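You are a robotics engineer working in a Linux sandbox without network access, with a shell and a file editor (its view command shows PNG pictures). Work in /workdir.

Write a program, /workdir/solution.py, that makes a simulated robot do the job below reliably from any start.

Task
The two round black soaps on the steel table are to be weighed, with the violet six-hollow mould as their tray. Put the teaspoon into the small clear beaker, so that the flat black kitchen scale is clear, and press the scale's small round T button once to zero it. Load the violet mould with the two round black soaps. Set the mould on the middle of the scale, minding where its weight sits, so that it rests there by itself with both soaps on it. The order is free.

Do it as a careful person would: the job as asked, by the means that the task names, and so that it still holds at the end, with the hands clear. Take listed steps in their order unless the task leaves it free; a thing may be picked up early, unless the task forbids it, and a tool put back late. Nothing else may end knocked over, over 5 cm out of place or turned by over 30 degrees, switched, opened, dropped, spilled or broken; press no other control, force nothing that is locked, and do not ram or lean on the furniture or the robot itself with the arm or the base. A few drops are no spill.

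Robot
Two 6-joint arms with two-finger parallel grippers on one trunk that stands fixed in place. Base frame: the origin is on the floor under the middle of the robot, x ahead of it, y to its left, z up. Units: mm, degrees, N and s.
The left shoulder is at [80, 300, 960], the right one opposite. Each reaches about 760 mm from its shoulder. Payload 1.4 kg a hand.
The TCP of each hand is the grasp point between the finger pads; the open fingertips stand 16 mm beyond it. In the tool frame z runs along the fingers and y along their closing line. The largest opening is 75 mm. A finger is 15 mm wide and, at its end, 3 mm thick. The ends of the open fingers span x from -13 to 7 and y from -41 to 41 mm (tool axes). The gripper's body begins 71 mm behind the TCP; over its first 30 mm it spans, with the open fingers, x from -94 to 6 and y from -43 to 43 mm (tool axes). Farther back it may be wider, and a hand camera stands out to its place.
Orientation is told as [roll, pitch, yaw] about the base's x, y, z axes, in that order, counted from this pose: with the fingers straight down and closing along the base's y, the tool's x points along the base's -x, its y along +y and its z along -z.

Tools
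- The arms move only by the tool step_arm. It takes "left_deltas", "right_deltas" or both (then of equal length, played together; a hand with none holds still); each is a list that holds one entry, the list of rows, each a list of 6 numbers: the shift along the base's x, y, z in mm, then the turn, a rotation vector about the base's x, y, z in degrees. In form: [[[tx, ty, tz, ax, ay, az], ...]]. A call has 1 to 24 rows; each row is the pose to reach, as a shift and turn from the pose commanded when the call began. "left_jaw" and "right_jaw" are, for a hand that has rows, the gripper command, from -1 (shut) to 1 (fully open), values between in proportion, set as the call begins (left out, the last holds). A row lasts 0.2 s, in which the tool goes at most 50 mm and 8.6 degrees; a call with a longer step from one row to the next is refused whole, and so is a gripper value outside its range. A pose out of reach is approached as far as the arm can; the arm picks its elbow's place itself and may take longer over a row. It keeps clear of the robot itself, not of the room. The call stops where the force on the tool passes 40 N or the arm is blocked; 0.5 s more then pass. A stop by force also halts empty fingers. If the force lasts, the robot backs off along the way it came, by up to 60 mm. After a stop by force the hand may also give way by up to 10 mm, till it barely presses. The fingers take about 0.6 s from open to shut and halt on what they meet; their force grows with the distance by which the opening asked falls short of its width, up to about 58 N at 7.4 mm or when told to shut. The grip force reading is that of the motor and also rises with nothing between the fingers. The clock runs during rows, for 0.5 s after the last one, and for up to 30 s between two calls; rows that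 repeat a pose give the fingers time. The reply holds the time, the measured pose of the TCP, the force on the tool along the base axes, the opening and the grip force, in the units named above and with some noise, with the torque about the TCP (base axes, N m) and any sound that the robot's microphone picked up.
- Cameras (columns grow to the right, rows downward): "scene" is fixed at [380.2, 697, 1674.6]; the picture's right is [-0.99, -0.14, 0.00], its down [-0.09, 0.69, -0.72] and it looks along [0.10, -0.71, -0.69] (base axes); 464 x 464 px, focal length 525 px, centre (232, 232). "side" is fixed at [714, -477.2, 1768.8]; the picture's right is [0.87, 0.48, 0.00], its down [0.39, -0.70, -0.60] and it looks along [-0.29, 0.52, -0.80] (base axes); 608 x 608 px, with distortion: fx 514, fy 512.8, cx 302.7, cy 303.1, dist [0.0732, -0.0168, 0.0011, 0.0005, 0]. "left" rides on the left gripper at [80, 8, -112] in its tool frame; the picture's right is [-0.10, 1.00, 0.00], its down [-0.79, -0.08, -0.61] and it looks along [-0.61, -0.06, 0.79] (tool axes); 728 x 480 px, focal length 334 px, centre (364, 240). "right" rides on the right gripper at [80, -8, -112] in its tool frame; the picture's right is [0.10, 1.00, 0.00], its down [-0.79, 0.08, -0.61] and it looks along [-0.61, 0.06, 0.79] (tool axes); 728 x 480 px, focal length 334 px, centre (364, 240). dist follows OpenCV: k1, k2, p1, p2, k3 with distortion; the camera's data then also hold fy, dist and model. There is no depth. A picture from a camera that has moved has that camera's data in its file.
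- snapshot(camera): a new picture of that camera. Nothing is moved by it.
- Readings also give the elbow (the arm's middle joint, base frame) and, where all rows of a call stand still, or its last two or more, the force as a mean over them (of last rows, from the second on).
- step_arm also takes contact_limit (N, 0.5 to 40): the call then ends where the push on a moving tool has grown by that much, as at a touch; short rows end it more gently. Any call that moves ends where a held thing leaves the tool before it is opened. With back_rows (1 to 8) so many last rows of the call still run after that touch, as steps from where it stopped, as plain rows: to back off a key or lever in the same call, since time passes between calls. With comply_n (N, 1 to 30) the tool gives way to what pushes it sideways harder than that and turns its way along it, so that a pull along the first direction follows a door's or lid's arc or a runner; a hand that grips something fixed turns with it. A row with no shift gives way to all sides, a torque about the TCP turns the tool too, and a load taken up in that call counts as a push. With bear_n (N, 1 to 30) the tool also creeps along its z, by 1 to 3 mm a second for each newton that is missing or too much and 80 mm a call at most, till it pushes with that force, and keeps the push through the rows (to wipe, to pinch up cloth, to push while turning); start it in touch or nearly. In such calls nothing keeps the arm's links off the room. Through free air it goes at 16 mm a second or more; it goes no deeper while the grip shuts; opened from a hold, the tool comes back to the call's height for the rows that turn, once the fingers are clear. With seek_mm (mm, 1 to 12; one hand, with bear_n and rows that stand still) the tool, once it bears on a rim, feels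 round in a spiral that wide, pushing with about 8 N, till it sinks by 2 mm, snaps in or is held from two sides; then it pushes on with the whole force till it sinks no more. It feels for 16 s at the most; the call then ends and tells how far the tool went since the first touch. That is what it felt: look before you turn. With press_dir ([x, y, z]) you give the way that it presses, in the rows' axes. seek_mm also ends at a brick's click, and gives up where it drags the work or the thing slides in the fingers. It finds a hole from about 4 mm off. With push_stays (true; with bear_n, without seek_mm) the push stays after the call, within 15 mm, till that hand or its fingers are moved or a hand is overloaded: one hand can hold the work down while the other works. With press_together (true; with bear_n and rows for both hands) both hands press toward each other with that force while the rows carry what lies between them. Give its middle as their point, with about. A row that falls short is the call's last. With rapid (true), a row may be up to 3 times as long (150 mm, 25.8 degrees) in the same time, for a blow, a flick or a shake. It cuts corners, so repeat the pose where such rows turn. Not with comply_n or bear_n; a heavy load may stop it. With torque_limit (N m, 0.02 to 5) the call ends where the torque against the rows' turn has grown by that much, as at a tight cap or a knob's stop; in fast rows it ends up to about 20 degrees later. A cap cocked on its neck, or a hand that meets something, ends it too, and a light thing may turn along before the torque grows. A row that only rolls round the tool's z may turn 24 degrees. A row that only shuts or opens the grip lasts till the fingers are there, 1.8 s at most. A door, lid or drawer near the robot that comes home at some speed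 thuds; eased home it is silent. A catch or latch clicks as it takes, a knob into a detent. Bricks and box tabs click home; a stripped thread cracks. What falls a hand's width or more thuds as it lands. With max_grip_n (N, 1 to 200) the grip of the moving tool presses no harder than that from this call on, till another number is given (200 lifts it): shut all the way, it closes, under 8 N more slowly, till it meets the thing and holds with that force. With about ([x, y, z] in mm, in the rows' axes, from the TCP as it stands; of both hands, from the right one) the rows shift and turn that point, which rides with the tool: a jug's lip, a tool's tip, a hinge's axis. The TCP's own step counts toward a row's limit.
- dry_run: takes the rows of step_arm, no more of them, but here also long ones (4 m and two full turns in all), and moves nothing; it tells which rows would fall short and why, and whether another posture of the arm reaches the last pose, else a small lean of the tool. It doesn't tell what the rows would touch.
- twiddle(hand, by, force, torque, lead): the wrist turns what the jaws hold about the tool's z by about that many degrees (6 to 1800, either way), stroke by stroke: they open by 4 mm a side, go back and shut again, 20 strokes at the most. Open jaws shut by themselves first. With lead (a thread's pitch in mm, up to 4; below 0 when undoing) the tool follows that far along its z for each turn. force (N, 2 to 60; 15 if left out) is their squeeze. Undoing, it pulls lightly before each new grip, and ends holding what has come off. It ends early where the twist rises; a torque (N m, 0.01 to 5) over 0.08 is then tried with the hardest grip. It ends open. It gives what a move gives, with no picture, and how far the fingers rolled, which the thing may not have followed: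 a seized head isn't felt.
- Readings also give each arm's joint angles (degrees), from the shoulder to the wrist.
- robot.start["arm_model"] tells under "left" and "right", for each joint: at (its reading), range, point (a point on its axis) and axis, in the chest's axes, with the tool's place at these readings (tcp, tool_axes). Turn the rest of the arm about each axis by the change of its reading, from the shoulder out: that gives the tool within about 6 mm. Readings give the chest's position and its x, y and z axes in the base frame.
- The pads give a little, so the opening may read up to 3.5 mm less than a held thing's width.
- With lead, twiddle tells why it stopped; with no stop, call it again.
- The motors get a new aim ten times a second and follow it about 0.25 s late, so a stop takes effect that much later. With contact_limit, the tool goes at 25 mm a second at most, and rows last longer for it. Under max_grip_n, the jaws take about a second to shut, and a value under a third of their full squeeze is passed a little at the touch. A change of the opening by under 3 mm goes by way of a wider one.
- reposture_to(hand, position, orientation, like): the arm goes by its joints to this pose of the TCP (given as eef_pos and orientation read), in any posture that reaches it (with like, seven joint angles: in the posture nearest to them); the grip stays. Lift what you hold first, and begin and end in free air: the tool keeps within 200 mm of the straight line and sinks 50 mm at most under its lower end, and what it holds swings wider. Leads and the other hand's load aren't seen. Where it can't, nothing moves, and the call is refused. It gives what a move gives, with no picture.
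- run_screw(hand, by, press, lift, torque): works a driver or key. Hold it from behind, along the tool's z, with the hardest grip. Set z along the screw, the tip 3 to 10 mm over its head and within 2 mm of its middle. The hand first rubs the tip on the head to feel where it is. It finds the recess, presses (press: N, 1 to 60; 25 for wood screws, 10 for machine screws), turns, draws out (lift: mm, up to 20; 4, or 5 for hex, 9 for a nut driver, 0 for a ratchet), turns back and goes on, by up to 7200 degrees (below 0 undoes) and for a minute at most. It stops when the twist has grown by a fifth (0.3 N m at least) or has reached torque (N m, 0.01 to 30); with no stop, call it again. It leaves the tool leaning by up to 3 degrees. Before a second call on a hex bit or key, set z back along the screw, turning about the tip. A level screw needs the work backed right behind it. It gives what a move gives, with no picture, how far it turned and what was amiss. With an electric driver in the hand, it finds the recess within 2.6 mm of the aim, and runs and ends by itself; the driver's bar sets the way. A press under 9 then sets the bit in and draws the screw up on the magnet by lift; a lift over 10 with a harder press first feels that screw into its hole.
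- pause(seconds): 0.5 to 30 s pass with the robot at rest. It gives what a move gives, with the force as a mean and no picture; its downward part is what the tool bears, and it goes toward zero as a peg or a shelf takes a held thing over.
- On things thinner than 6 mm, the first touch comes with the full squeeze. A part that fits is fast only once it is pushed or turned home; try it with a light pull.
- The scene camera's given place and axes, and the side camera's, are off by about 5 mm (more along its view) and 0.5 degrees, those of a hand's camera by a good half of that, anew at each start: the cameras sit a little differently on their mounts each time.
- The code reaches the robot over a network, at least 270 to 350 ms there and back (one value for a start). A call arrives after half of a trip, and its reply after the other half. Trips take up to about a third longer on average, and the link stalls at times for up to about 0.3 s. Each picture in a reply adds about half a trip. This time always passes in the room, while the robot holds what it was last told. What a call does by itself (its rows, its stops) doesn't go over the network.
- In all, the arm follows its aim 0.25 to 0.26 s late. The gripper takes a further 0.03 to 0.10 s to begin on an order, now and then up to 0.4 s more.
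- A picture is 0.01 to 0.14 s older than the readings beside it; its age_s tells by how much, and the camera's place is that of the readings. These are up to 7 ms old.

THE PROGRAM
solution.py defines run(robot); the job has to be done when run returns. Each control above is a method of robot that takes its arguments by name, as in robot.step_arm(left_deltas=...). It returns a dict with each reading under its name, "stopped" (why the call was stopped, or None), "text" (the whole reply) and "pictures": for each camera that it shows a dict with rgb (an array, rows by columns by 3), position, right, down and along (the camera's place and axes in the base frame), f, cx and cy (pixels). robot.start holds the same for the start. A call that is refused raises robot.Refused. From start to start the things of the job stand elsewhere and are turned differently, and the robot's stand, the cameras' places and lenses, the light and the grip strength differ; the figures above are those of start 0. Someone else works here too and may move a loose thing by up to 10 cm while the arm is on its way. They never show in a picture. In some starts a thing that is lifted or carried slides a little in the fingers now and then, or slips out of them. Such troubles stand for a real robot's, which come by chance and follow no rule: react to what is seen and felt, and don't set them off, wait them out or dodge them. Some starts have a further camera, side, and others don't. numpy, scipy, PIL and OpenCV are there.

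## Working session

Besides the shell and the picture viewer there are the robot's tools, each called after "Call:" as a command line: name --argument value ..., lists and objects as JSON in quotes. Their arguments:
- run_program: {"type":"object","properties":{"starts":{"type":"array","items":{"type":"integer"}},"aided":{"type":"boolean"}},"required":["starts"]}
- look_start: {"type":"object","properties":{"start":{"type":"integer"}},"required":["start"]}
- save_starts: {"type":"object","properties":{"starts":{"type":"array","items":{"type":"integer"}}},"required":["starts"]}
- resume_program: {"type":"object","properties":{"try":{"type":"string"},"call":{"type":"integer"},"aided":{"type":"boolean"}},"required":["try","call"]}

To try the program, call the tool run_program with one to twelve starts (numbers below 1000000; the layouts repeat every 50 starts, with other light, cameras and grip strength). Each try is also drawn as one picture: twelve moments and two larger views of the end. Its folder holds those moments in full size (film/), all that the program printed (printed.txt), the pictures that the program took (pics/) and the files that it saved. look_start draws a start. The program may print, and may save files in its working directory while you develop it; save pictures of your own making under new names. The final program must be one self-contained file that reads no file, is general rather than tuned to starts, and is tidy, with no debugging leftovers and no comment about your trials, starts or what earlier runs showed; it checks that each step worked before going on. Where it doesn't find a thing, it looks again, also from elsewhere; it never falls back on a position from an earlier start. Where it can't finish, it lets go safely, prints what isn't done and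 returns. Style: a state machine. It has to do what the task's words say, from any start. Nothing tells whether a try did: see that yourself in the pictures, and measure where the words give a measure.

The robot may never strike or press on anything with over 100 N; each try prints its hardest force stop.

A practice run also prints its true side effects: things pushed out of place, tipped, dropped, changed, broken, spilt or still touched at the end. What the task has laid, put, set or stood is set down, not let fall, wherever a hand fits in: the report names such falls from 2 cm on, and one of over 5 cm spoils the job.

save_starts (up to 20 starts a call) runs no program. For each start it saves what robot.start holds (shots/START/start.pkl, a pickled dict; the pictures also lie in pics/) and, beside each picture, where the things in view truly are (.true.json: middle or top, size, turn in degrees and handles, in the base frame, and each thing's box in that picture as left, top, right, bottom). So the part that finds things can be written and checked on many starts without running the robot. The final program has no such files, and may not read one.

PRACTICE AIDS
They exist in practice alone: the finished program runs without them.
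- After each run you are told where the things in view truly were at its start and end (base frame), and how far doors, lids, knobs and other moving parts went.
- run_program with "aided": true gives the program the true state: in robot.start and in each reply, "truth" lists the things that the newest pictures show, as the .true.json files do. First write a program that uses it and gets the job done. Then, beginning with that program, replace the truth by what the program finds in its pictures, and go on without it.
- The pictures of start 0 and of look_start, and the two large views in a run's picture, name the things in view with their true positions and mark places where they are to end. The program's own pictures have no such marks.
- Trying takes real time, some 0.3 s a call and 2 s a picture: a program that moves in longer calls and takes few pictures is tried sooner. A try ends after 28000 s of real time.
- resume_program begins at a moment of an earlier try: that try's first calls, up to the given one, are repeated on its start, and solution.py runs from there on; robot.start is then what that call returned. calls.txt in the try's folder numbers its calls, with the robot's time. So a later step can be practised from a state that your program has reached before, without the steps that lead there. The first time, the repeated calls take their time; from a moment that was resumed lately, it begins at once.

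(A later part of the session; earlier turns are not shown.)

```bash
cd /workdir; cat src/e_world.py src/f_plans.py
```

```text
# ---------------------------------------------------------------- the world as it is believed to be

TABLE = 900.0
WORK_AREA = (np.array([590.0, 20, TABLE]), (220, 540))
Hold = namedtuple("Hold", "name frame origin")


class World:
    """Both arms, the cameras and the things whose places are known."""

    def __init__(self, robot):
        self.robot, self.belief = robot, Belief()
        self.belief.set("table", TABLE, [2.0])
        self.arms = {hand: Arm(robot, self.belief, hand) for hand in HANDS}
        self.fixed = {camera: None for camera in robot.start["pictures"] if camera not in HANDS}
        self.first, self.known, self.fallen, self.faint = None, set(), set(), set()
        self.looks = {name: KINDS[kind_of(name)] for name in THINGS}
        for hand, arm in self.arms.items():
            View(hand, robot.start["pictures"][hand], self.belief, arm).fit_fingers()

    def place(self, name):
        return place_of(self.belief, name)

    def height(self, name):
        return self.belief.get(name)[3]

    def put(self, name, T, sigma=4.0):
        """Believe a thing to rest at about this place and heading, level or propped up on another."""
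        yaw, kind = heading(T[:3, 0]), kind_of(name)
        foot = footprint(kind) @ spin(2, yaw).T
        ground = self.ground(T[:3, 3] + foot, name)
        rests = np.tile([ground[0], 0, 0], (5, 1))
        if np.ptp(ground) > 0:
            planes = np.c_[np.ones(len(foot)), np.radians(foot[:, :2])]
            middles = 0.2 * np.array([0 * X, X, -X, Y, -Y]) * SIZES[kind][:3] @ spin(2, yaw).T
            rests = np.array([linprog([1, *np.radians(middle[:2])], -planes, -ground, bounds=(None, None)).x
                              for middle in middles])
        doubt = 0.5 * np.ptp(rests, axis=0) + 0.3 * np.abs(rests[0, 1:]).max() + [0.4, 0.01, 0.01]
        turned = sigma if len(KINDS[kind].yaws) > 1 else 0.01
        self.belief.set(name, [*T[:2, 3], yaw, *rests[0]], [sigma, sigma, turned, *doubt])
        self.known.add(name)

    def over(self, name, points):
        """How far outside a thing's footprint the points lie; below 0 inside."""
        return gap_to(SIZES[kind_of(name)], apply(inverse(self.place(name)), points) * [1, 1, 0] - 999 * Z)

    def ground(self, points, name):
        """The height over the table at which a thing would rest at these points."""
        height = np.zeros(np.shape(points)[:-1])
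        for support in {"scale": (), "beaker": (), "mould": ("scale",)}.get(name, ("scale", "mould")):
            if support in self.known:
                top = self.height(support) + SIZES[support][3]
                height = np.where(self.over(support, points) < 0, top, height)
        return height

    def room(self, *skip):
        """What a hand has to keep clear of.

        Till the tall beaker is found it may stand anywhere, and a spoon that is not elsewhere may stick out of it."""
        held = {arm.held.name for arm in self.arms.values() if arm.held}
        solids = [(self.place(name), kind_of(name)) for name in sorted(self.known - set(skip))]
        if "spoon" not in self.known | held:
            solids += [(frame, "handle") for frame, kind in solids if kind == "beaker"]
        unseen = "beaker" not in self.known | set(skip) and not held
        return Room(self.belief.get("table")[0] + (SIZES["beaker"][3] if unseen else 0), solids)

    def picture(self, camera):
        """A new picture, with the robot and what it holds masked out."""
        view = View(camera, self.robot.snapshot(camera=camera)["pictures"][camera], self.belief, self.arms.get(camera))
        for arm in self.arms.values():
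            if arm is view.arm:
                view.hide_fingers()
            else:
                joints = np.c_[arm.chain.skeleton(arm.q), [55, 55, 45, 45]]
                links = [beads(a, b, 8) for a, b in zip(joints, joints[1:])]
                view.hide_balls(np.vstack(links + [moved_balls(arm.true_pose(), whole_hand(arm.width))]))
            if arm.held:
                view.hide(view.project(apply(arm.true_pose() @ arm.held.frame, body_balls(arm.held.name)[:, :3])))
        return view

    def track(self, view, name, **options):
        """Whether a thing shows where it is believed to be. If so, the belief learns from it."""
        frame, eye = self.place(name), view.camera()[:3, 3]
        in_front, outline = self.room(name, "beaker", "spoon"), []
        for edges in self.looks[name].outline(apply(inverse(frame), eye)):
            points = apply(frame, edges.points)
            rays = points[:, None] + unit(eye - points)[:, None] * np.arange(6, 200, 8)[:, None]
            outline.append(edges.only(in_front.distance(rays).min(1) > 0))
        if view.fit_thing(name, outline, needed=self.looks[name].share, **options):
            return True
        return self.on_mould(name) and self.covered(view, name, frame[None, :3, 3])[0] > 0.85

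    def overturned(self, name):
        return self.looks[name] is not KINDS[kind_of(name)]

    def on_mould(self, name):
        return name in SOAPS and "mould" in self.known and self.over("mould", self.place(name)[:3, 3]) < -22

    def covered(self, view, name, spots):
        """How much of the mould's violet is hidden where a soap would hide it at each of these spots."""
        mould, eye = self.place("mould"), view.camera()[:3, 3]
        points = spots[:, None] + np.vstack([ring(10 * Z, radius)[:-1:8] for radius in (9, 20)])
        rays = points - eye
        behind = eye + rays * ((apply(mould, 30 * Z) - eye) @ mould[:3, 2] / (rays @ mould[:3, 2]))[..., None]
        pixels = view.project(points)
        usable = view.sees(pixels) & (self.over("mould", behind) < -3)
        for other in self.known & set(SOAPS) - {name}:
            middle = self.place(other)[:3, 3] + 12 * Z
            usable &= np.linalg.norm(np.cross(unit(rays), middle - eye), axis=-1) > 38
        black = usable & (view.sample(view.feature("violet"), pixels) < 1.1)
        return black.sum(1) / np.maximum(usable.sum(1), 12)

    def search_hollows(self, view, name):
        """Look for a soap that has sunk askew into the mould."""
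        spots = apply(self.place("mould"), np.stack(combinations(np.arange(-60, 61, 4), np.arange(-100, 101, 4), 30), 1))
        shares = self.covered(view, name, spots)
        if shares.max() > 0.9:
            near = np.linalg.norm(spots - spots[shares.argmax()], axis=1) < 40
            self.put(name, pose(spots[near & (shares > 0.9)].mean(0)))
        return name in self.known

    def allowed(self, name, points, height):
        """Whether a thing can stand at these points, this high over the table."""
        free = np.abs(self.ground(points, name) - height) < 3
        if name == "spoon":
            free &= self.over("scale", points) < 15
        props = {"scale" if name == "mould" else "mould"} if name in self.fallen else set()
        for other in self.known - {name, "spoon"} - props:
            if -3 < height - self.height(other) < SIZES[kind_of(other)][3] - 3:
                free &= self.over(other, points) > min(SIZES[kind_of(name)][:2]) - 14
        return free

    def candidates(self, view, name, centre, reach):
        """The best matches of a thing in a picture, each as (score, pose, looks).

        The area is searched in tiles, over each of which the line of sight changes little."""
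        sides, found = [KINDS[kind_of(name)]], []
        if name in self.fallen and kind_of(name) in OVERTURNED:
            sides.append(OVERTURNED[kind_of(name)])
        tiles = np.ceil(np.multiply(reach, 3.5) / np.linalg.norm(view.camera()[:3, 3] - centre)).astype(int)
        half = np.divide(reach, tiles)
        sample = np.stack(combinations(*np.linspace(-half, half, 12).T, [0]), 1)
        for index in np.ndindex(*tiles):
            middle = np.r_[centre[:2] + (2 * np.array(index) + 1 - tiles) * half, TABLE]
            for height, kind in product(np.unique(self.ground(middle + sample, name).round()), sides):
                grid, scores = view.scores(kind, middle + height * Z, half + 4)
                best = np.where(self.allowed(name, grid, height), scores.max(0), -1)
                i, j = np.unravel_index(best.argmax(), best.shape)
                found.append((best[i, j], pose(grid[i, j], spin(2, kind.yaws[scores[:, i, j].argmax()])), kind))
        return sorted(found, key=lambda match: -match[0])

    def search(self, view, name, centre, reach):
        """Look for a thing anew in a part of the picture."""
        self.known.discard(name)
        for score, T, kind in self.candidates(view, name, centre, reach)[:3 + 3 * (name in self.fallen)]:
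            if score > kind.score:
                self.looks[name] = kind
                self.put(name, T, 10.0)
                if self.track(view, name, reach=10 if view.arm else 5):
                    return True
                self.known.discard(name)
        return name in SOAPS and name in self.fallen and "mould" in self.known and self.search_hollows(view, name)

    def overview(self):
        """New pictures of the fixed cameras."""
        self.fixed = {camera: self.picture(camera) for camera in self.fixed}
        self.first = self.first or self.fixed
        return list(self.fixed.values())

    def change(self, points):
        """How much the overview has changed at these points since the first one, from 0 to 1; 0.3 where hidden."""
        total, count = 0.003, 0.01
        for view, first in zip(self.fixed.values(), self.first.values()):
            step = view.feature("light") - first.feature("light")
            step = cv2.medianBlur(np.minimum(np.abs(step - np.median(step)) * 5, 1), 3)
            pixels = view.project(points)
            seen = view.sees(pixels) & first.sees(pixels)
            total, count = total + seen * view.sample(step, pixels, 0), count + seen
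        return total / count

    def spoon_shows_in_beaker(self):
        """Whether something as large as the spoon's bowl has turned up low in the beaker."""
        middles = np.vstack([25 * Z, ring(25 * Z, 10)[:-1:12]])
        bowl = np.stack(combinations([-6, 0, 6], [-6, 0, 6], np.arange(-12, 13, 6)), 1)
        return self.change(self.place("beaker")[:3, 3] + middles[:, None] + bowl).mean(1).max() > 0.2

    def spot_spoon(self):
        """Look for the spoon beside the scale. On steel it is too faint to show but as a change of its shape."""
        centre, (half_x, half_y) = WORK_AREA
        grid = centre + np.moveaxis(np.mgrid[-half_x:half_x:2, -half_y:half_y:2, 2:3], 0, -1)[:, :, 0]
        grid[..., 2] += self.ground(grid, "spoon")
        change, yaws = self.change(grid).astype(np.float32), KINDS["spoon"].yaws
        scores = np.ones((len(yaws), *change.shape), np.float32) * (self.over("scale", grid) > 0)
        for score, yaw in zip(scores, yaws):
            for stencil in spoon_stencils(yaw):
                score *= np.maximum(cv2.filter2D(change, -1, stencil), 0) ** 0.5
        k, i, j = np.unravel_index(scores.argmax(), scores.shape)
        if scores[k, i, j] > 0.25:
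            self.put("spoon", pose(grid[i, j], spin(2, yaws[k])))
            self.faint.add("spoon")
            self.looks["spoon"] = KINDS["spoon"]
        return "spoon" in self.known

    def spot(self, name):
        """Whether a fixed camera shows a thing, where it was or elsewhere."""
        views = self.overview()
        if name in self.known and any([self.track(view, name) for view in views]):
            return True
        return any(self.search(view, name, *WORK_AREA) for view in views)

    def first_place(self, name):
        """Where the pictures of the start show a thing, which someone may have moved since."""
        here = self.place(name)[:3, 3]
        views = [View(camera, self.robot.start["pictures"][camera], self.belief) for camera in self.fixed]
        matches = [self.candidates(view, name, here, (110, 110))[0] for view in views]
        score, T, kind = max(matches, key=lambda match: match[0])
        return T[:3, 3] if score > kind.score else here

    def check(self, view):
        """The known things that a picture shows in their places."""
        return {name for name in THINGS if name in self.known - self.faint and self.track(view, name)}

    def check_overview(self):
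        return set().union(*(self.check(view) for view in self.overview()))

    def look(self, camera):
        view = self.picture(camera)
        return view, self.check(view)


# ---------------------------------------------------------------- plans
# A grip is the hand's pose in the frame of the thing that it takes.

Handling = namedtuple("Handling", "opening squeeze widths near weight climb")
HANDLING = {"spoon": Handling(26, 15, (0.6, 11), 10, 0.25, 0), "soap": Handling(75, 30, (58, 68), 27, 0.9, 140),
            "mould": Handling(56, 200, (12, 27), 27, 1.2, 0), "beaker": Handling(26, 15, (0.5, 12), 25, 0.8, 20)}
HOVER = 50


def grounded(grips, width):
    """The grips at the height at which fingers that are this far apart touch the ground."""
    lowest = apply(grips, fingertip_balls(width)[:, :3])[..., 2].min(1) - 1.5
    return shifted(grips, -lowest[:, None] * Z)


def spoon_holds(overturned):
    """Ways to hold the spoon, their costs in firmness, how low it lies there (0 to 1), and which are on its handle.

    Fingers that lean to the side or close askew hardly catch the handle's low end."""
    along, flip, pitch, lean = combinations([-5, -20, -30, -40], [0, 180], np.linspace(-20, 55, 11), [-20, -10, 0, 10, 20])
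    holds = grounded(pinch(along[:, None] * X, spin(0, lean) @ hand_turn(flip, pitch), [0, 0, 12]), 9)
    low = np.interp(along, [-40, -30, -20, -5], [0, 0, 0, 0.2] if overturned else [1, 0.35, 0.1, 0])
    costs = 2 * low + 2 * (along > -10) + (1 + 2 * low) * (lean / 7) ** 2 + (np.maximum(pitch - 35, 0) / 6) ** 2
    return holds, costs, low, along < -10


def rolled(hold, overturned):
    """The spoon is bent: once it has rolled onto its edge in leaning fingers, its bowl swings aside and up."""
    lean = np.degrees(np.arctan(hold.frame[1, 2] / hold.frame[1, 1]))
    if abs(lean) < 5 or overturned:
        raise Setback("the spoon has rolled in the fingers")
    pivot = apply(inverse(hold.frame), 12 * Z)
    swing = pinch(pivot, spin(2, -11 * np.sign(lean)) @ spin(1, -6), pivot)
    return hold._replace(frame=hold.frame @ swing, origin=hold.origin @ swing)


def spoon_drops(beaker, holds):
    """For each hold: hand poses with the spoon, bowl down, over the beaker and in it, and what each costs."""
    toward, lean, roll = combinations(np.arange(0, 360, 45), [0, 10, 20], np.arange(0, 360, 15))
    toward, lean, roll = (v[(lean > 0) | (toward == 0)] for v in (toward, lean, roll))
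    R = spin(2, toward) @ spin(1, 90 - lean) @ spin(0, roll)
    inside = pinch(beaker + (7 + 40 * np.cos(np.radians(lean)))[:, None] * Z, R, [30, 0, 8]) @ holds[:, None]
    short_by = np.maximum(apply(holds, 12 * Z)[:, 0] + 40, 0) * 0.45
    above = pinch(beaker + 142 * Z, R, [48, 0, 8]) @ holds[:, None]
    return above, shifted(inside, short_by[:, None, None] * Z), (lean / 10) ** 2


def insertions(world, arm, holds):
    above, inside, cost = spoon_drops(world.place("beaker")[:3, 3], holds)
    return above, inside, cost + strain(arm, world.room("spoon"), whole_hand(26), above, inside)


def plan_insertion(world, arm):
    """The poses of the hand that holds the spoon: over the beaker, and with the spoon standing in it."""
    above, inside, costs = (each[0] for each in insertions(world, arm, inverse(arm.held.frame)[None]))
    if not np.isfinite(costs.min()):
        raise Setback("the beaker is out of reach with this grip")
    return above[costs.argmin()], inside[costs.argmin()]


def relay_spots(world):
    """Poses in which the spoon may be laid down on the scale, clear of its edges and its button."""
    x, y, yaw = combinations(np.arange(-60, 61, 30), np.arange(-50, 51, 25), np.arange(0, 360, 15))
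    spots = pose(np.c_[x, y, 0 * x + 18], spin(2, yaw))
    spine = apply(spots, np.linspace([-66, 0, 0], [58, 0, 0], 7))
    safe = (gap_to(SIZES["scale"], spine - 999 * Z) < -8) & (np.linalg.norm(spine - BUTTON, axis=-1) > 32)
    return world.place("scale") @ spots[safe.all(1)]


def plan_spoon(world, failed):
    """If it can be taken: the arm, its grip and opening, how it then holds the spoon, and where it lays it down.

    The last is None if that hold gets it into the beaker. Fingers that close askew turn the spoon.
    Grips like those that have failed are less welcome."""
    holds, firmness, low, on_handle = spoon_holds(world.overturned("spoon"))
    arms, room, spots = list(world.arms.values()), world.room("spoon"), relay_spots(world)
    glass = Room(-np.inf, [(world.place("beaker"), "beaker")])

    def strains(poses, width):
        costs = np.stack([strain(arm, room, hand_balls(width), poses, shifted(poses, 25 * Z)) for arm in arms], -2)
        near = np.isfinite(costs).any(-2)
        gaps = np.full(near.shape, np.inf)
        gaps[near] = np.min([glass.gap(shifted(poses[near], up * Z), whole_hand(width)) for up in (0, 15, 30)], 0)
        return costs + np.maximum(18 - gaps[..., None, :], 0) ** 2 / 4

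    finish = np.full((len(arms), len(holds)), np.inf)
    finish[:, on_handle] = [insertions(world, arm, holds[on_handle])[2].min(1) for arm in arms]
    onward, on_spots = finish, strains(spots[:, None] @ holds, 24)
    for _ in range(3):
        relaid = 12 + on_spots + (on_spots + firmness + onward).min((1, 2))[:, None, None]
        onward = np.minimum(finish, relaid.min(0))
    best = (np.inf,)
    for skew in (0, -15, 15, -30, 30, -45, 45):
        opening = HANDLING["spoon"].opening + 10 * ("spoon" in world.faint) + 0.4 * abs(skew)
        grips = pose(R=spin(2, skew)) @ grounded(holds, opening)
        costs = strains(world.place("spoon") @ grips, opening) + firmness + (1 + 12 * low) * (skew / 13) ** 2
        costs += relaid.min(0) if skew else onward
        tips = apply(inverse(world.place("scale")) @ world.place("spoon") @ grips, fingertip_balls(opening)[:, :3])
        costs += 2 * np.maximum(16 - np.linalg.norm(tips - BUTTON, axis=-1).min(1), 0)
        for grip in failed:
            costs += 5 * (np.abs(grips - grip)[:, :3, :3].max((1, 2)) < 0.12)
        a, g = np.unravel_index(costs.argmin(), costs.shape)
        if costs[a, g] < best[0]:
            spot = None if not skew and finish[a, g] <= onward[a, g] else spots[relaid[:, a, g].argmin()]
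            best = costs[a, g], arms[a], grips[g], opening, holds[g], spot
    return best[1:]


def on_tray(world, name):
    """Where a soap is in the mould's frame, with x pointing away from the robot."""
    mould = world.place("mould")
    return apply(inverse(mould @ facing_robot(mould)), world.place(name)[:3, 3])


def stray_soaps(world):
    """The soaps that do not lie near a crossing of the mould's middle rib, where two are in balance."""
    places = {name: on_tray(world, name) for name in SOAPS}
    return [name for name, (x, y, _) in places.items() if np.hypot(x - 10, abs(y) - 39.5) > 22]


def soap_spot(world, name):
    """How well a soap can be placed on the mould's middle rib, beside the other one, and where."""
    mould = world.place("mould") @ facing_robot(world.place("mould"))
    other = SOAPS[1 - SOAPS.index(name)]
    there = on_tray(world, other)
    if not world.on_mould(other):
        there = np.array([10, np.copysign(39.5, there[1]), 30])
    spots = np.linspace([10, -79, 30], [10, 79, 30], 17)
    crowding = np.maximum(77 - np.linalg.norm((spots - there)[:, :2], axis=1), 0)
    costs = 10 * crowding + 0.4 * np.abs(spots[:, 1] + there[1]) + np.abs(np.abs(spots[:, 1]) - 39.5)
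    return costs.min(), apply(mould, spots[costs.argmin()])


def plan_soap(world, name, spot):
    """The arm, its grip and the soap's pose on the spot."""
    turned, tilt = np.meshgrid(np.arange(-75, 76, 5), np.arange(15, 61, 5))
    room, frame, best = world.room(name), world.place(name), (np.inf,)
    for arm in world.arms.values():
        ends = [pinch(16.5 * Z, hand_turn(heading(point - arm.chain.base) + turned, tilt), [-2, 0, 8])
                for point in (frame[:3, 3], spot)]
        ends = [frame @ pose(R=spin(2, -heading(frame[:3, 0]))) @ ends[0], shifted(ends[1], spot)]
        take, leave = (strain(arm, room, whole_hand(75), T, shifted(T, HOVER * Z)) + np.abs(turned) / 30 for T in ends)
        costs = take.min(1) + leave.min(1) + np.abs(tilt[:, 0] - 28) / 8
        k = costs.argmin()
        if costs[k] < best[0]:
            grip = inverse(frame) @ ends[0][k, take[k].argmin()]
            best = costs[k], arm, grip, ends[1][k, leave[k].argmin()] @ inverse(grip)
    if not np.isfinite(best[0]):
        raise Setback(f"no hand can bring {name} to the mould")
    return best[1:]


def facing_robot(mould):
    """The turn of the mould's frame, none or half, after which its x points away from the robot."""
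    return pose(R=spin(2, 0 if mould[0, 0] > 0 else 180))


def crowding(mould, beakers):
    """By how much a beaker at each of these places lacks 12 mm of room beside the mould."""
    return np.maximum(12 + SIZES["beaker"][0] - gap_to(SIZES["mould"], apply(inverse(mould), beakers) - 999 * Z), 0)


def plan_mould(world, beaker_stays=True):
    """The arm, its grip on a wall between two hollows and the mould's pose on the pan."""
    mould, scale = world.place("mould"), world.place("scale")
    wall, tilt = combinations([-39.5, 39.5], np.arange(40, 61, 5))
    grips = facing_robot(mould) @ pose(np.c_[0 * wall - 46.5, wall, 0 * wall + 25], hand_turn(0, tilt))
    aside, yaw = combinations(np.arange(0, -31, -3), np.arange(0, 51, 5))
    goals = scale @ pose(PAN + np.c_[0 * aside - 2, aside, 0 * aside], spin(2, yaw)) @ facing_robot(mould)
    cost = np.abs(aside) * 0.7 + np.abs(yaw - 10) / 10 + np.abs(tilt - 48)[:, None] / 5
    lack = crowding(goals, world.place("beaker")[:3, 3])
    cost = cost + (1.5 * lack + 99 * (lack > 12) if beaker_stays else 0.2 * lack)
    room, best = world.room("mould", "spoon", *([] if beaker_stays else ["beaker", *SOAPS])), (np.inf,)
    take, leave, balls = mould @ grips, goals @ grips[:, None], whole_hand(56)
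    for arm in world.arms.values():
        costs = cost + strain(arm, room, balls, take, shifted(take, HOVER * Z))[:, None]
        costs += strain(arm, room, balls, leave, shifted(leave, 25 * Z))
        g, k = np.unravel_index(costs.argmin(), costs.shape)
        if costs[g, k] < best[0]:
            best = costs[g, k], arm, grips[g], goals[k]
    if not np.isfinite(best[0]):
        raise Setback("no hand can bring the mould to the scale")
    return best[1:]


def beaker_spot(world, home):
    """A better pose, near its home, for a beaker that is in the way of the mould or of a fallen spoon, else None."""
    beaker = world.place("beaker")
    shifts = np.vstack([0 * Z] + [ring(home - beaker[:3, 3], radius)[:-1:4] * [1, 1, 0] for radius in range(0, 39, 4)])
    spots = beaker[:3, 3] + shifts
    costs = 0.2 * np.linalg.norm(shifts, axis=1) + 0.5 * np.maximum(spots[:, 0] - max(home[0], 640), 0)
    costs += 3 * crowding(plan_mould(world, beaker_stays=False)[2], spots)
    costs += 3 * np.maximum(45 - world.over("scale", spots), 0)
    if "spoon" in world.known & world.fallen:
        costs += np.maximum(110 - np.linalg.norm((spots - world.place("spoon")[:3, 3])[:, :2], axis=1), 0)
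    return shifted(beaker, shifts[costs.argmin()]) if costs.min() < costs[0] - 18 else None


def plan_beaker(world, home):
    """For a beaker that is in the way and can be moved: the arm, its grip on the rim and the beaker's new pose."""
    side, turned, tilt = combinations([-1, 1], np.arange(-60, 61, 10), np.arange(10, 61, 5))
    frame, goal, best = world.place("beaker"), beaker_spot(world, home), (np.inf,)
    for arm in world.arms.values() if goal is not None else ():
        toward = heading(frame[:3, 3] - arm.chain.base) - heading(frame[:3, 0]) + turned
        grips = pinch(spin(2, toward) @ Y * 33.5 * side[:, None] + 84 * Z, hand_turn(toward, tilt), [-2, 0, 8])
        costs = np.abs(turned) / 30 + tilt / 8 + strain(
            arm, world.room("beaker"), whole_hand(26), frame @ grips, shifted(frame @ grips, 20 * Z), goal @ grips)
        if costs.min() < best[0]:
            best = costs.min(), arm, grips[costs.argmin()], goal
    return best[1:]


def plan_button(world):
    """The arm, and the pose in the scale's frame in which its shut fingertips touch the T button."""
    turned, tilt = combinations(np.arange(-45, 46, 15), np.arange(10, 51, 5))
    scale, best = world.place("scale"), (np.inf,)
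    for arm in world.arms.values():
        toward = heading(apply(scale, BUTTON) - arm.chain.base) - heading(scale[:3, 0]) + turned
        touches = pinch(BUTTON, hand_turn(toward, tilt), [5, 0, 16])
        T = scale @ touches
        costs = np.abs(turned) / 30 + tilt / 5 + strain(arm, world.room(), hand_balls(0), T, shifted(T, HOVER * Z))
        if costs.min() < best[0]:
            best = costs.min(), arm, touches[costs.argmin()]
    if not np.isfinite(best[0]):
        raise Setback("no hand reaches the T button")
    return best[1:]
```

```bash
cd /workdir; cat src/a_core.py; cat dev/debug.py dev/inject.py dev/drops.py dev/mk.sh dev/lg.sh dev/sm.py
```

```text
"""Weigh two soaps in their mould: clear the scale, zero it, load the mould and set it on the pan.

Units are mm, degrees and N. Poses are 4 x 4 matrices in the base frame.
"""
from collections import Counter, namedtuple
from functools import lru_cache, partial
from itertools import product

import cv2
import numpy as np
from scipy.ndimage import map_coordinates
from scipy.optimize import linprog

HANDS = ("left", "right")
X, Y, Z = np.eye(3)
NO_LOAD = (0.0, np.zeros(3))


class Setback(Exception):
    """A step did not work out. Names the things whose places are in doubt since."""

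    def __init__(self, why, *doubted):
        super().__init__(why)
        self.doubted = doubted


# ---------------------------------------------------------------- geometry

def unit(v):
    return v / (np.linalg.norm(v, axis=-1, keepdims=True) + 1e-12)


def wrap(angle, period=360.0):
    return (angle + period / 2) % period - period / 2


def heading(v):
    return np.degrees(np.arctan2(v[..., 1], v[..., 0]))


def spin(axis, angle):
    """Rotations about the base axis 0, 1 or 2; the angle may be an array."""
    a = np.radians(np.asarray(angle, float))
    i, j = (axis + 1) % 3, (axis + 2) % 3
    R = np.zeros(a.shape + (3, 3))
    R[..., axis, axis] = 1
    R[..., i, i] = R[..., j, j] = np.cos(a)
    R[..., j, i] = np.sin(a)
    R[..., i, j] = -np.sin(a)
    return R


def turn(vector):
    return cv2.Rodrigues(np.radians(np.asarray(vector, float)))[0]


def turn_vector(R):
    w = np.array([R[2, 1] - R[1, 2], R[0, 2] - R[2, 0], R[1, 0] - R[0, 1]]) / 2
    return unit(w) * np.degrees(np.arctan2(np.linalg.norm(w), (np.trace(R) - 1) / 2))


def pose(p=(0, 0, 0), R=np.eye(3)):
    p, R = np.asarray(p, float), np.asarray(R, float)
    T = np.zeros(np.broadcast_shapes(p.shape[:-1], R.shape[:-2]) + (4, 4))
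    T[..., :3, :3], T[..., :3, 3], T[..., 3, 3] = R, p, 1
    return T


def inverse(T):
    return np.linalg.inv(T)


def apply(T, points):
    return np.asarray(points, float) @ np.swapaxes(T[..., :3, :3], -1, -2) + (
        T[..., None, :3, 3] if np.ndim(points) > 1 else T[..., :3, 3])


def shifted(T, shift):
    return pose(T[..., :3, 3] + shift, T[..., :3, :3])


def nudged(T, twist):
    """T shifted and turned (about its own origin) along the base axes."""
    return pose(T[..., :3, 3] + twist[:3], turn(twist[3:]) @ T[..., :3, :3])


def twist_between(A, B):
    return np.r_[B[:3, 3] - A[:3, 3], turn_vector(B[:3, :3] @ A[:3, :3].T)]


def length(twist):
    """How long a move is, in mm of shift or in as much turn as takes the same time."""
    return max(np.linalg.norm(twist[:3]), 5.5 * np.linalg.norm(twist[3:]))


def pinch(point, R, inner):
    """The pose with the turn R that brings one of its own points to the given point."""
    return pose(point - (R @ np.asarray(inner, float)[..., None])[..., 0], R)


def hand_turn(azimuth, tilt, roll=0.0):
    """Fingers leaning by tilt from straight down toward azimuth, rolled about their length."""
    return spin(2, azimuth) @ spin(1, 180 - np.asarray(tilt, float)) @ spin(2, roll)


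# ---------------------------------------------------------------- the arm's kinematics

class Chain:
    """Closed-form kinematics: base yaw, three pitch joints, side swing and roll."""

    def __init__(self, start, hand):
        model = start["arm_model"][hand]
        used = [i for i, axis in enumerate(model["axis"]) if np.any(axis)]
        points = np.array(model["point"])[used] + start["chest position"]
        axes = unit(np.array(model["axis"])[used])
        tool = pose(np.add(model["tcp"], start["chest position"]), np.array(model["tool_axes"]).T)
        wrist = points[5] + axes[5] * ((points[4] - points[5]) @ axes[5])
        self.base = np.r_[points[0, :2], points[1, 2]]
        self.offset = np.linalg.norm(points[1, :2] - points[0, :2])
        self.links = np.linalg.norm(np.diff([points[1], points[2], points[3], wrist], axis=0), axis=1)
        self.wrist = apply(inverse(tool), wrist) * [1, 0, 1]
        q = self.joints(tool)
        self.limits = np.array(model["range"])[used] + (q - np.array(model["at"])[used])[:, None]
        spans = np.diff(self.limits[4:]) / 2
        self.limits[0], self.limits[2, 0], self.limits[4:] = (-120, 120), 10, np.hstack([-spans, spans])

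    def skeleton(self, q):
        """Shoulder, elbow, wrist pitch joint and wrist centre."""
        pitch = np.radians(np.cumsum(q[..., 1:4], axis=-1))
        zero = np.zeros(q.shape[:-1] + (1,))
        out = self.offset + np.concatenate([zero, np.cumsum(self.links * np.sin(pitch), -1)], -1)
        up = np.concatenate([zero, np.cumsum(self.links * np.cos(pitch), -1)], -1)
        yaw = np.radians(q[..., :1])
        return self.base + np.stack([out * np.cos(yaw), out * np.sin(yaw), up], -1)

    def tool(self, q):
        R = spin(2, q[..., 0]) @ spin(1, q[..., 1:4].sum(-1)) @ spin(0, q[..., 4]) @ spin(2, q[..., 5])
        return pose(self.skeleton(q)[..., 3, :] - R @ self.wrist, R)

    def joints(self, T):
        w = apply(T, self.wrist) - self.base
        yaw = heading(w)
        M = spin(2, -yaw) @ T[..., :3, :3]
        pitch = np.arctan2(M[..., 0, 2], M[..., 2, 2])
        pitch = np.where(pitch < -1, pitch + 2 * np.pi, pitch)
        a, b, c = self.links
        out = np.hypot(w[..., 0], w[..., 1]) - self.offset - c * np.sin(pitch)
        up = w[..., 2] - c * np.cos(pitch)
        bend = (out ** 2 + up ** 2 - a * a - b * b) / (2 * a * b)
        elbow = np.arccos(np.clip(bend, -1, 1))
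        shoulder = np.arctan2(out, up) - np.arctan2(b * np.sin(elbow), a + b * np.cos(elbow))
        side = -np.arcsin(np.clip(M[..., 1, 2], -1, 1))
        roll = np.arctan2(M[..., 1, 0], M[..., 1, 1])
        elbow_or_gap = np.where(bend > 1, 1 - bend, elbow)
        return np.stack([yaw, *np.degrees([shoulder, elbow_or_gap, pitch - shoulder - elbow, side, roll])], -1)

    def within(self, q, margin):
        return np.clip(q, self.limits[:, 0] + margin, self.limits[:, 1] - margin)

    def margin(self, q):
        """Degrees left to the nearest joint limit; a nearly straight elbow counts as near."""
        room = np.minimum(q - self.limits[:, 0], self.limits[:, 1] - q)
        return (room * [1, 1, 0.4, 1, 1, 1]).min(-1)


# ---------------------------------------------------------------- what is believed about the world

class Belief:
    """A Kalman filter over the errors of arms and cameras and the poses of the things."""

    def __init__(self):
        self.x, self.P, self.part = np.zeros(0), np.zeros((0, 0)), {}

    def set(self, name, mean, sigma):
        if name not in self.part:
            self.part[name] = np.arange(len(self.x), len(self.x) + len(sigma))
            self.x = np.pad(self.x, (0, len(sigma)))
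            self.P = np.pad(self.P, (0, len(sigma)))
        i = self.part[name]
        self.x[i] = mean
        self.P[i, :] = self.P[:, i] = 0
        self.P[i, i] = np.square(sigma)

    def get(self, name, x=None):
        return (self.x if x is None else x)[self.part[name]]

    def fade(self, name, keep, sigma):
        i = self.part[name]
        self.x[i] *= keep
        self.P[i, :] *= keep
        self.P[:, i] *= keep
        self.P[i, i] += (1 - keep ** 2) * np.square(sigma)

    def loosen(self, name, sigma):
        i = self.part[name][:len(sigma)]
        self.P[i, i] += np.square(sigma)

    def slope(self, function, names):
        """Jacobian of a pose-valued function of the state, as twists."""
        H, T = np.zeros((6, len(self.x))), function(self.x)
        for i in np.concatenate([self.part[name] for name in names]):
            x = self.x.copy()
            x[i] += 0.01
            H[:, i] = twist_between(T, function(x)) / 0.01
        return H

    def update(self, H, spread, twist, information):
        gain = self.P @ H.T @ inverse(spread)
        self.x = self.x + gain @ twist
        self.P = self.P - gain @ (spread - inverse(information + inverse(spread))) @ gain.T
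        self.P = (self.P + self.P.T) / 2


class Arm:
    """One arm: where its hand truly is, and moves that make up for the friction of its joints."""

    FRICTION = np.array([0.18, 0.55, 0.42, 0.36, 0.28, 0.26])
    STIFFNESS = np.array([80.0, 80, 80, 10, 10, 10])
    PLAY = [0.6, 0.6, 0.6, 0.1, 0.1, 0.12]
    SAG = [0.7, 0.7, 1.6, 1.0]

    def __init__(self, robot, belief, hand):
        self.robot, self.belief, self.hand = robot, belief, hand
        self.chain = Chain(robot.start, hand)
        self.read(robot.start)
        self.aim, self.lag = self.q, np.zeros(6)
        self.load, self.held, self.parked = NO_LOAD, None, False
        self.mount, self.reply, self.clicks = None, None, 0
        belief.set(hand + " joints", 0, [1.0, 1.0, 1.0, 2.0, 2.2, 2.8])
        belief.set(hand + " base", 0, [4, 4, 3, 0.3, 0.3, 0.1])
        belief.set(hand + " sag", self.SAG, [0.6, 1.0, 1.0, 1.0])
        belief.set(hand + " tool", 0, [1.5, 1.5, 1.5])
        belief.set(hand + " play", 0, self.PLAY)
        belief.set(hand + " mount", 0, [3, 3, 3, 0.25, 0.25, 0.25])
        self.errors = [hand + part for part in (" joints", " base", " sag", " tool", " play")]

    def read(self, reply):
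        roll, pitch, yaw = reply[self.hand + "_orientation"]
        self.reading = pose(reply[self.hand + "_eef_pos"],
                            spin(2, yaw) @ spin(1, pitch) @ spin(0, roll) @ spin(1, 180))
        self.q = self.chain.joints(self.reading)
        self.width = reply[self.hand + "_gripper_width"]
        self.force = np.array(reply[self.hand + "_force"])

    def true_pose(self, q=None, x=None):
        q = self.q if q is None else q
        joints, base, sag, tool, play = (self.belief.get(name, x) for name in self.errors)
        arms = apply(self.chain.tool(q), [-43, 0, -110])[..., None, :] - self.chain.skeleton(q)
        plane = spin(2, q[..., 0])
        swing_axis = (plane @ spin(1, q[..., 1:4].sum(-1)))[..., 0]
        bend = np.zeros(q.shape)
        bend[..., 1:4] = (arms[..., :3, :] * plane[..., None, :, 0]).sum(-1) / [1000, 1000, 200] * sag[:3]
        bend[..., 4] = (np.cross(arms[..., 3, :], -Z) * swing_axis).sum(-1) / 200 * sag[3]
        T = shifted(self.chain.tool(q + joints + bend), -self.chain.base)
        return nudged(pose(self.chain.base + base[:3], turn(base[3:])) @ T @ pose(tool), play)

    def joints_for(self, target, rounds=3):
        """The joint readings at which the hand truly is at the target."""
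        q = self.chain.joints(target)
        for _ in range(rounds):
            q = self.chain.joints(target @ inverse(self.true_pose(q)) @ self.chain.tool(q))
        return q

    def margin(self, targets):
        return self.chain.margin(self.joints_for(targets, 1))

    def raised(self, T, height, margin=4.0):
        """The pose T higher up, and drawn in toward the shoulder as far as the joints ask for."""
        inward = unit((self.chain.base - T[:3, 3]) * [1, 1, 0])
        poses = shifted(T, height * Z + np.arange(0, 2 * height, 3)[:, None] * inward)
        return poses[np.minimum(self.margin(poses), margin).argmax()]

    def step(self, rows, **options):
        if "jaw" in options:
            options[self.hand + "_jaw"] = float(np.clip(options.pop("jaw") / 37.5 - 1, -1, 1))
        before, self.parked = self.reading, False
        self.reply = self.robot.step_arm(**{self.hand + "_deltas": [np.round(rows, 3).tolist()]}, **options)
        self.read(self.reply)
        self.clicks += "click" in self.reply["text"]
        way = twist_between(before, self.reading)
        keep = np.exp(-(np.linalg.norm(way[:3]) + 4 * np.linalg.norm(way[3:])) / 150)
        self.belief.fade(self.hand + " play", keep, self.PLAY)
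        return self.reply["stopped"]

    def droop(self, q):
        """How far the load in the hand bends each joint."""
        weight, centre = self.load
        steps = np.vstack([np.zeros(6), np.eye(6) * 0.01])
        heights = apply(self.chain.tool(q + steps), centre)[:, 2]
        return weight * np.degrees(np.degrees((heights[1:] - heights[0]) / 10)) / self.STIFFNESS

    def rows_to(self, aims):
        """The aims, with more between them where a step is too long for one row."""
        rows = [self.aim]
        for aim in aims:
            way = twist_between(*self.chain.tool(np.array([rows[-1], aim])))
            rows += list(np.linspace(rows[-1], aim, int(length(way) / 44) + 2)[1:])
        return rows[1:]

    def follow(self, path, touching=False, **options):
        """Play joint readings, one a row. Tells why the arm was stopped, if it was.

        Each joint is sent ahead by its friction and its droop. What still remains
        in free air is made up for from then on."""
        last, lag, aims = self.q, self.lag, []
        for q in path:
            share = np.clip((q - last) / 0.08, -1, 1)
            lag, last = lag + share ** 2 * (np.sign(share) * self.FRICTION - lag), q
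            aims.append(self.chain.within(q + lag + self.droop(q), 1.0))
        aims = self.rows_to(aims)
        for first in range(0, len(aims), 23):
            part, begin = aims[first:first + 23], self.chain.tool(self.aim)
            stopped = self.step([twist_between(begin, self.chain.tool(aim)) for aim in part + part[-1:]], **options)
            if stopped:
                self.aim, self.lag = self.q, np.zeros(6)
                return stopped
            self.aim = part[-1]
        lag = self.aim - self.droop(self.q) - self.q
        self.lag = np.clip(lag, -self.FRICTION, self.FRICTION)
        if not touching:
            self.aim = self.aim - 0.8 * (lag - self.lag)
        return None

    def line_to(self, target, speed):
        """Joint readings along the straight way to a true pose, at so many mm a row."""
        begin, end = self.reading, self.joints_for(target)
        if self.chain.margin(end) < -4:
            raise Setback(f"the {self.hand} hand does not reach that far")
        way = twist_between(begin, self.chain.tool(end))
        count = int(length(way) / speed) + 1
        return self.chain.joints(np.array([nudged(begin, way * k / count) for k in range(1, count + 1)]))

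    def go(self, path, **options):
        stopped = self.follow(path, **options)
        if stopped:
            raise Setback(f"the {self.hand} arm was stopped: {stopped}")

    def move(self, target, speed, **options):
        self.go(self.line_to(target, speed), **options)

    def settle(self, target, speed=20.0, within=1.2):
        for _ in range(4):
            self.move(target, speed)
            miss = twist_between(self.true_pose(), target)
            if np.linalg.norm(miss[:3]) < within and np.linalg.norm(miss[3:]) < 1.2:
                break

    def set_jaw(self, width, **options):
        self.step([np.zeros(6)] * 5, jaw=width, **options)


# ===== development harness
import pickle, traceback, time as _time
np.set_printoptions(precision=1,suppress=True,linewidth=200)
_L=open('log.txt','w'); _S={'n':0,'t':0,'truth':{},'call':0}
def _log(*a): print(f"{_S['t']:6.1f} c{_S['call']}",*a,file=_L,flush=True)
SPY=False
_TN={'spoon':'teaspoon'}
def _truth(name,near):
    c=[t for t in _S['truth'].get(_TN.get(name,kind_of(name)),[]) if 'centre' in t]
    return min(c,key=lambda t:np.linalg.norm(np.array(t['centre'])-near)) if c else None
class _R:
    def __init__(s,r): s.r=r; s.start=r.start; s.Refused=r.Refused
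    def snapshot(s,camera):
        r=s.r.snapshot(camera=camera); _S['n']+=1; _S['call']+=1; _S['truth']={}
        for t in r.get('truth',[]): _S['truth'].setdefault(t['name'].split()[-1],[]).append(t)
        return r
    def step_arm(s,**k):
        r=s.r.step_arm(**k); _S['t']=r['t']; _S['call']+=1
        x=[l for l in r['text'].split('\n') if any(w in l for w in('heard','reach','short'))]
        if x or r['stopped']: _log('   !!',r['stopped'],x)
        return r
def _wrap(cls,name,after=None,before=None):
    f=getattr(cls,name)
    def g(s,*a,**k):
        if before: before(s,*a,**k)
        r=f(s,*a,**k)
        if after: after(s,r,*a,**k)
        return r
    g.__name__=name; setattr(cls,name,g)
for _n in [n for n,f in vars(Job).items() if callable(f) and n not in('__init__','run','choose','mould_is_set','beaker_in_the_way','undone','clear_hands')]:
    _wrap(Job,_n,before=lambda s,*a,_n=_n,**k:_log('=====',_n,_S.get('why','') if _n=='recover' else ''))
_pr=print
def print(*a,**k):
    if 'file' not in k: _S['why']=str(a[0]).split(': ',1)[-1]
    _pr(*a,**k)
_wrap(World,'spoon_shows_in_beaker',lambda w,r:_log('   in beaker',r))
_wrap(World,'spot_spoon',lambda w,r:_log('   spot_spoon',r,*([w.place('spoon')[:3,3],round(heading(w.place('spoon')[:3,0])),_truth('spoon',0)] if r else [])))
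for _n in ('find','take','carry','set_down','calibrate'):
    _wrap(Worker,_n,before=lambda s,*a,_n=_n,**k:_log(' --',_n,*[x.hand if isinstance(x,Arm) else x for x in a if isinstance(x,(str,Arm))]))
def _moved(s,r,path,**k):
    T=s.true_pose(); m=twist_between(s.chain.tool(path[-1]),s.reading)
    _log(f'   {s.hand[0]} {len(path)}r',T[:3,3].round(),f'tilt {np.degrees(np.arccos(-T[2,2])):.0f} miss',m[:3],f'{np.linalg.norm(m[3:]):.1f} w {s.width} F {np.linalg.norm(s.force):.0f} mg {s.chain.margin(path).min():.0f}','T' if k.get('touching') else '',*([np.round(x,1) for x in(path[-1]-s.q,s.lag)] if abs(m[:3]).max()>9 else []))
_wrap(Arm,'follow',_moved)
def _spy(s,r,*a,**k):
    if s.held and 'truth' in s.robot.start:
        s.robot.snapshot(camera='side'); T=s.true_pose()@s.held.frame; c=apply(T,[0,0,SIZES[kind_of(s.held.name)][3]/2]); t=_truth(s.held.name,c)
        if t: _log('      held',s.held.name,'in hand off',(np.array(t['centre'])-c)@T[:3,:3],'yaw',t.get('yaw'),round(heading(T[:3,0])),'tilt',t.get('tilt'),round(np.degrees(np.arccos(T[2,2]))),'w',s.width)
if SPY: _wrap(Arm,"step",_spy)
_wrap(Arm,'set_jaw',lambda s,r,w,**k:_log(f'   {s.hand[0]} jaw {w} -> {s.width}'))
def _pic(w,v,camera):
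    v.n=_S['n']; _log(f'  pic {v.n} {camera}')
    pickle.dump(dict(camera=camera,cam=v.camera(),rgb=cv2.imencode('.jpg',v.rgb.astype(np.uint8),[1,95])[1],free=cv2.imencode('.png',v.free)[1],focal=v.focal,centre=v.centre,distortion=v.distortion,truth=_S['truth'],
        places={n:w.place(n) for n in THINGS if n in w.belief.part},known=set(w.known),arms={h:(a.true_pose(),a.width,a.held and tuple(a.held)) for h,a in w.arms.items()}),open(f'v{v.n:03d}.pkl','wb'))
_wrap(World,'picture',_pic)
def _tr(w,r,v,name,**k):
    if not hasattr(v,'last'): return
    o,c,found,seen,miss=v.last; del v.last
    if seen.sum()<12: return
    P=w.place(name); t=_truth(name,P[:3,3]); e=''
    if t: e=f"err {P[:2,3]-t['centre'][:2]}"+(f" {wrap(heading(P[:3,0])-t['yaw'],360 if name=='spoon' else 90):.0f}" if name in('spoon','mould','scale') else '')
    _log(f"      {'ok ' if r else 'NO '}{name} {found.sum()}/{seen.sum()}={found.sum()/seen.sum():.2f} s{v.surprise:.0f} {e}")
_wrap(World,'track',_tr)
_wrap(World,'candidates',lambda w,r,v,name,*a:_log('      cand',name,[(round(float(s),2),T[:3,3].round().tolist()) for s,T,_ in r[:3]]))
_ps=plan_spoon
def plan_spoon(w,*a):
    r=_ps(w,*a)
    if not r: return r
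    G=spoon_holds(False)[0]; k=np.abs(G-r[3]).sum((1,2)).argmin(); c=combinations([-5, -20, -30, -40], [0, 180], np.linspace(-20, 55, 11), np.arange(-20, 21, 10))
    _log('   PLAN along,flip,pitch,lean',[int(x[k]) for x in c],'skew',round(twist_between(r[3],r[1])[5]),'relay' if r[4] is not None else '','over' if w.overturned('spoon') else ''); return r
def run(robot):
    try: Job(_R(robot)).run()
    except Exception: _log(traceback.format_exc()); print(traceback.format_exc()[-700:])
    _log('end')
_wrap(World,'first_place',lambda w,r,n:_log('   HOME',r,w.place(n)[:2,3]))

import os
_rng=np.random.default_rng(int.from_bytes(os.urandom(4),'little')); _left=dict(DROPS); _step=Arm.step
def _drop(s,rows,**k):
    kind=s.held and kind_of(s.held.name)
    if kind and _left.get(kind,0)>0 and len(rows)>=9 and np.linalg.norm(rows[-1][:2])>50 and 'jaw' not in k:
        _left[kind]-=1; n=max(int(len(rows)*_rng.uniform(*SPAN[kind])),1)
        r=_step(s,rows[:n],**k)
        if r: return r
        _step(s,[rows[n-1]*0]*3,jaw=min(s.width+30,75)); _step(s,[np.zeros(6)]*3,jaw=min(s.width,75)); _log('   !! DROP',kind,n,len(rows))
        s.reply=dict(s.reply,stopped='the held thing left the tool'); return s.reply['stopped']
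    return _step(s,rows,**k)
Arm.step=_drop

DROPS={"soap":3,"mould":2}; SPAN={"soap":(.35,1),"mould":(.1,1),"spoon":(.2,1)}
#!/bin/bash
cd /workdir; cat src/[a-g]_*.py $@ > solution.py
[ -n "$1" ] && sed -i 's/^        if share < needed or /        self.surprise = float(twist @ inverse(spread) @ twist); self.last = (outline, nudged(camera, twist), found, seen, miss)\n&/' solution.py
python3 -m pyflakes solution.py 2>/dev/null; python3 -c "import solution"
#!/bin/bash
# lg.sh run [from-pattern] [lines]: compact log
f=$(ls -d /workdir/runs/$1*/ | head -1)log.txt
awk -v p="${2:-.}" '$0~p{f=1} f' $f | sed -E 's/^ *([0-9]+)\.[0-9] c[0-9]+ +/\1 /; s/\. +/ /g; s/\[ +/[/g; s/ +/ /g' | awk '/ (ok|NO) /{ $1=""; printf " |%s",$0; next} {printf "\n%s",$0}' | sed -E 's/ [0-9]+\/([0-9]+)=0?/ n\1 /g; s/ err//g' | head -${3:-80} | cut -c1-260
import sys,glob,re
for d in sorted(glob.glob(f'/workdir/runs/{sys.argv[1]}_start*'),key=lambda s:int(s.split('start')[1])):
    L=open(d+'/log.txt').read().split('\n'); out=[]; last={}
    for l in L:
        if 'PLAN' in l: out.append('P'+re.sub(r'[ ]','',l.split('lean')[1]).replace('skew0',''))
        m=re.search(r'([lr]) jaw 0 -> (\S+)',l)
        if m: out.append(m[1]+m[2])
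        if '!!' in l: out.append(re.sub(r".*!! |None |heard: |[\[\]']",'',l)[:50])
        if 'recover' in l: out.append('<'+l.split('recover')[1].strip()[:45]+'>')
        m=re.search(r'held (\w+).* off \[(.*)\] yaw (\S+) (\S+) tilt (\S+) (\S+)',l)
        if m and m[5]!='None':
            t=abs(float(m[5])-float(m[6])); 
            if t>3.5 and abs(t-last.get(m[1],0))>2.5: out.append(f'{m[1]}~{t:.0f}'); last[m[1]]=t
        if 'Error' in l: out.append(l)
    print(d.split('start')[1],L[-2].split()[0],'s:',' '.join(out)[:int(sys.argv[2]) if len(sys.argv)>2 else 420])
```

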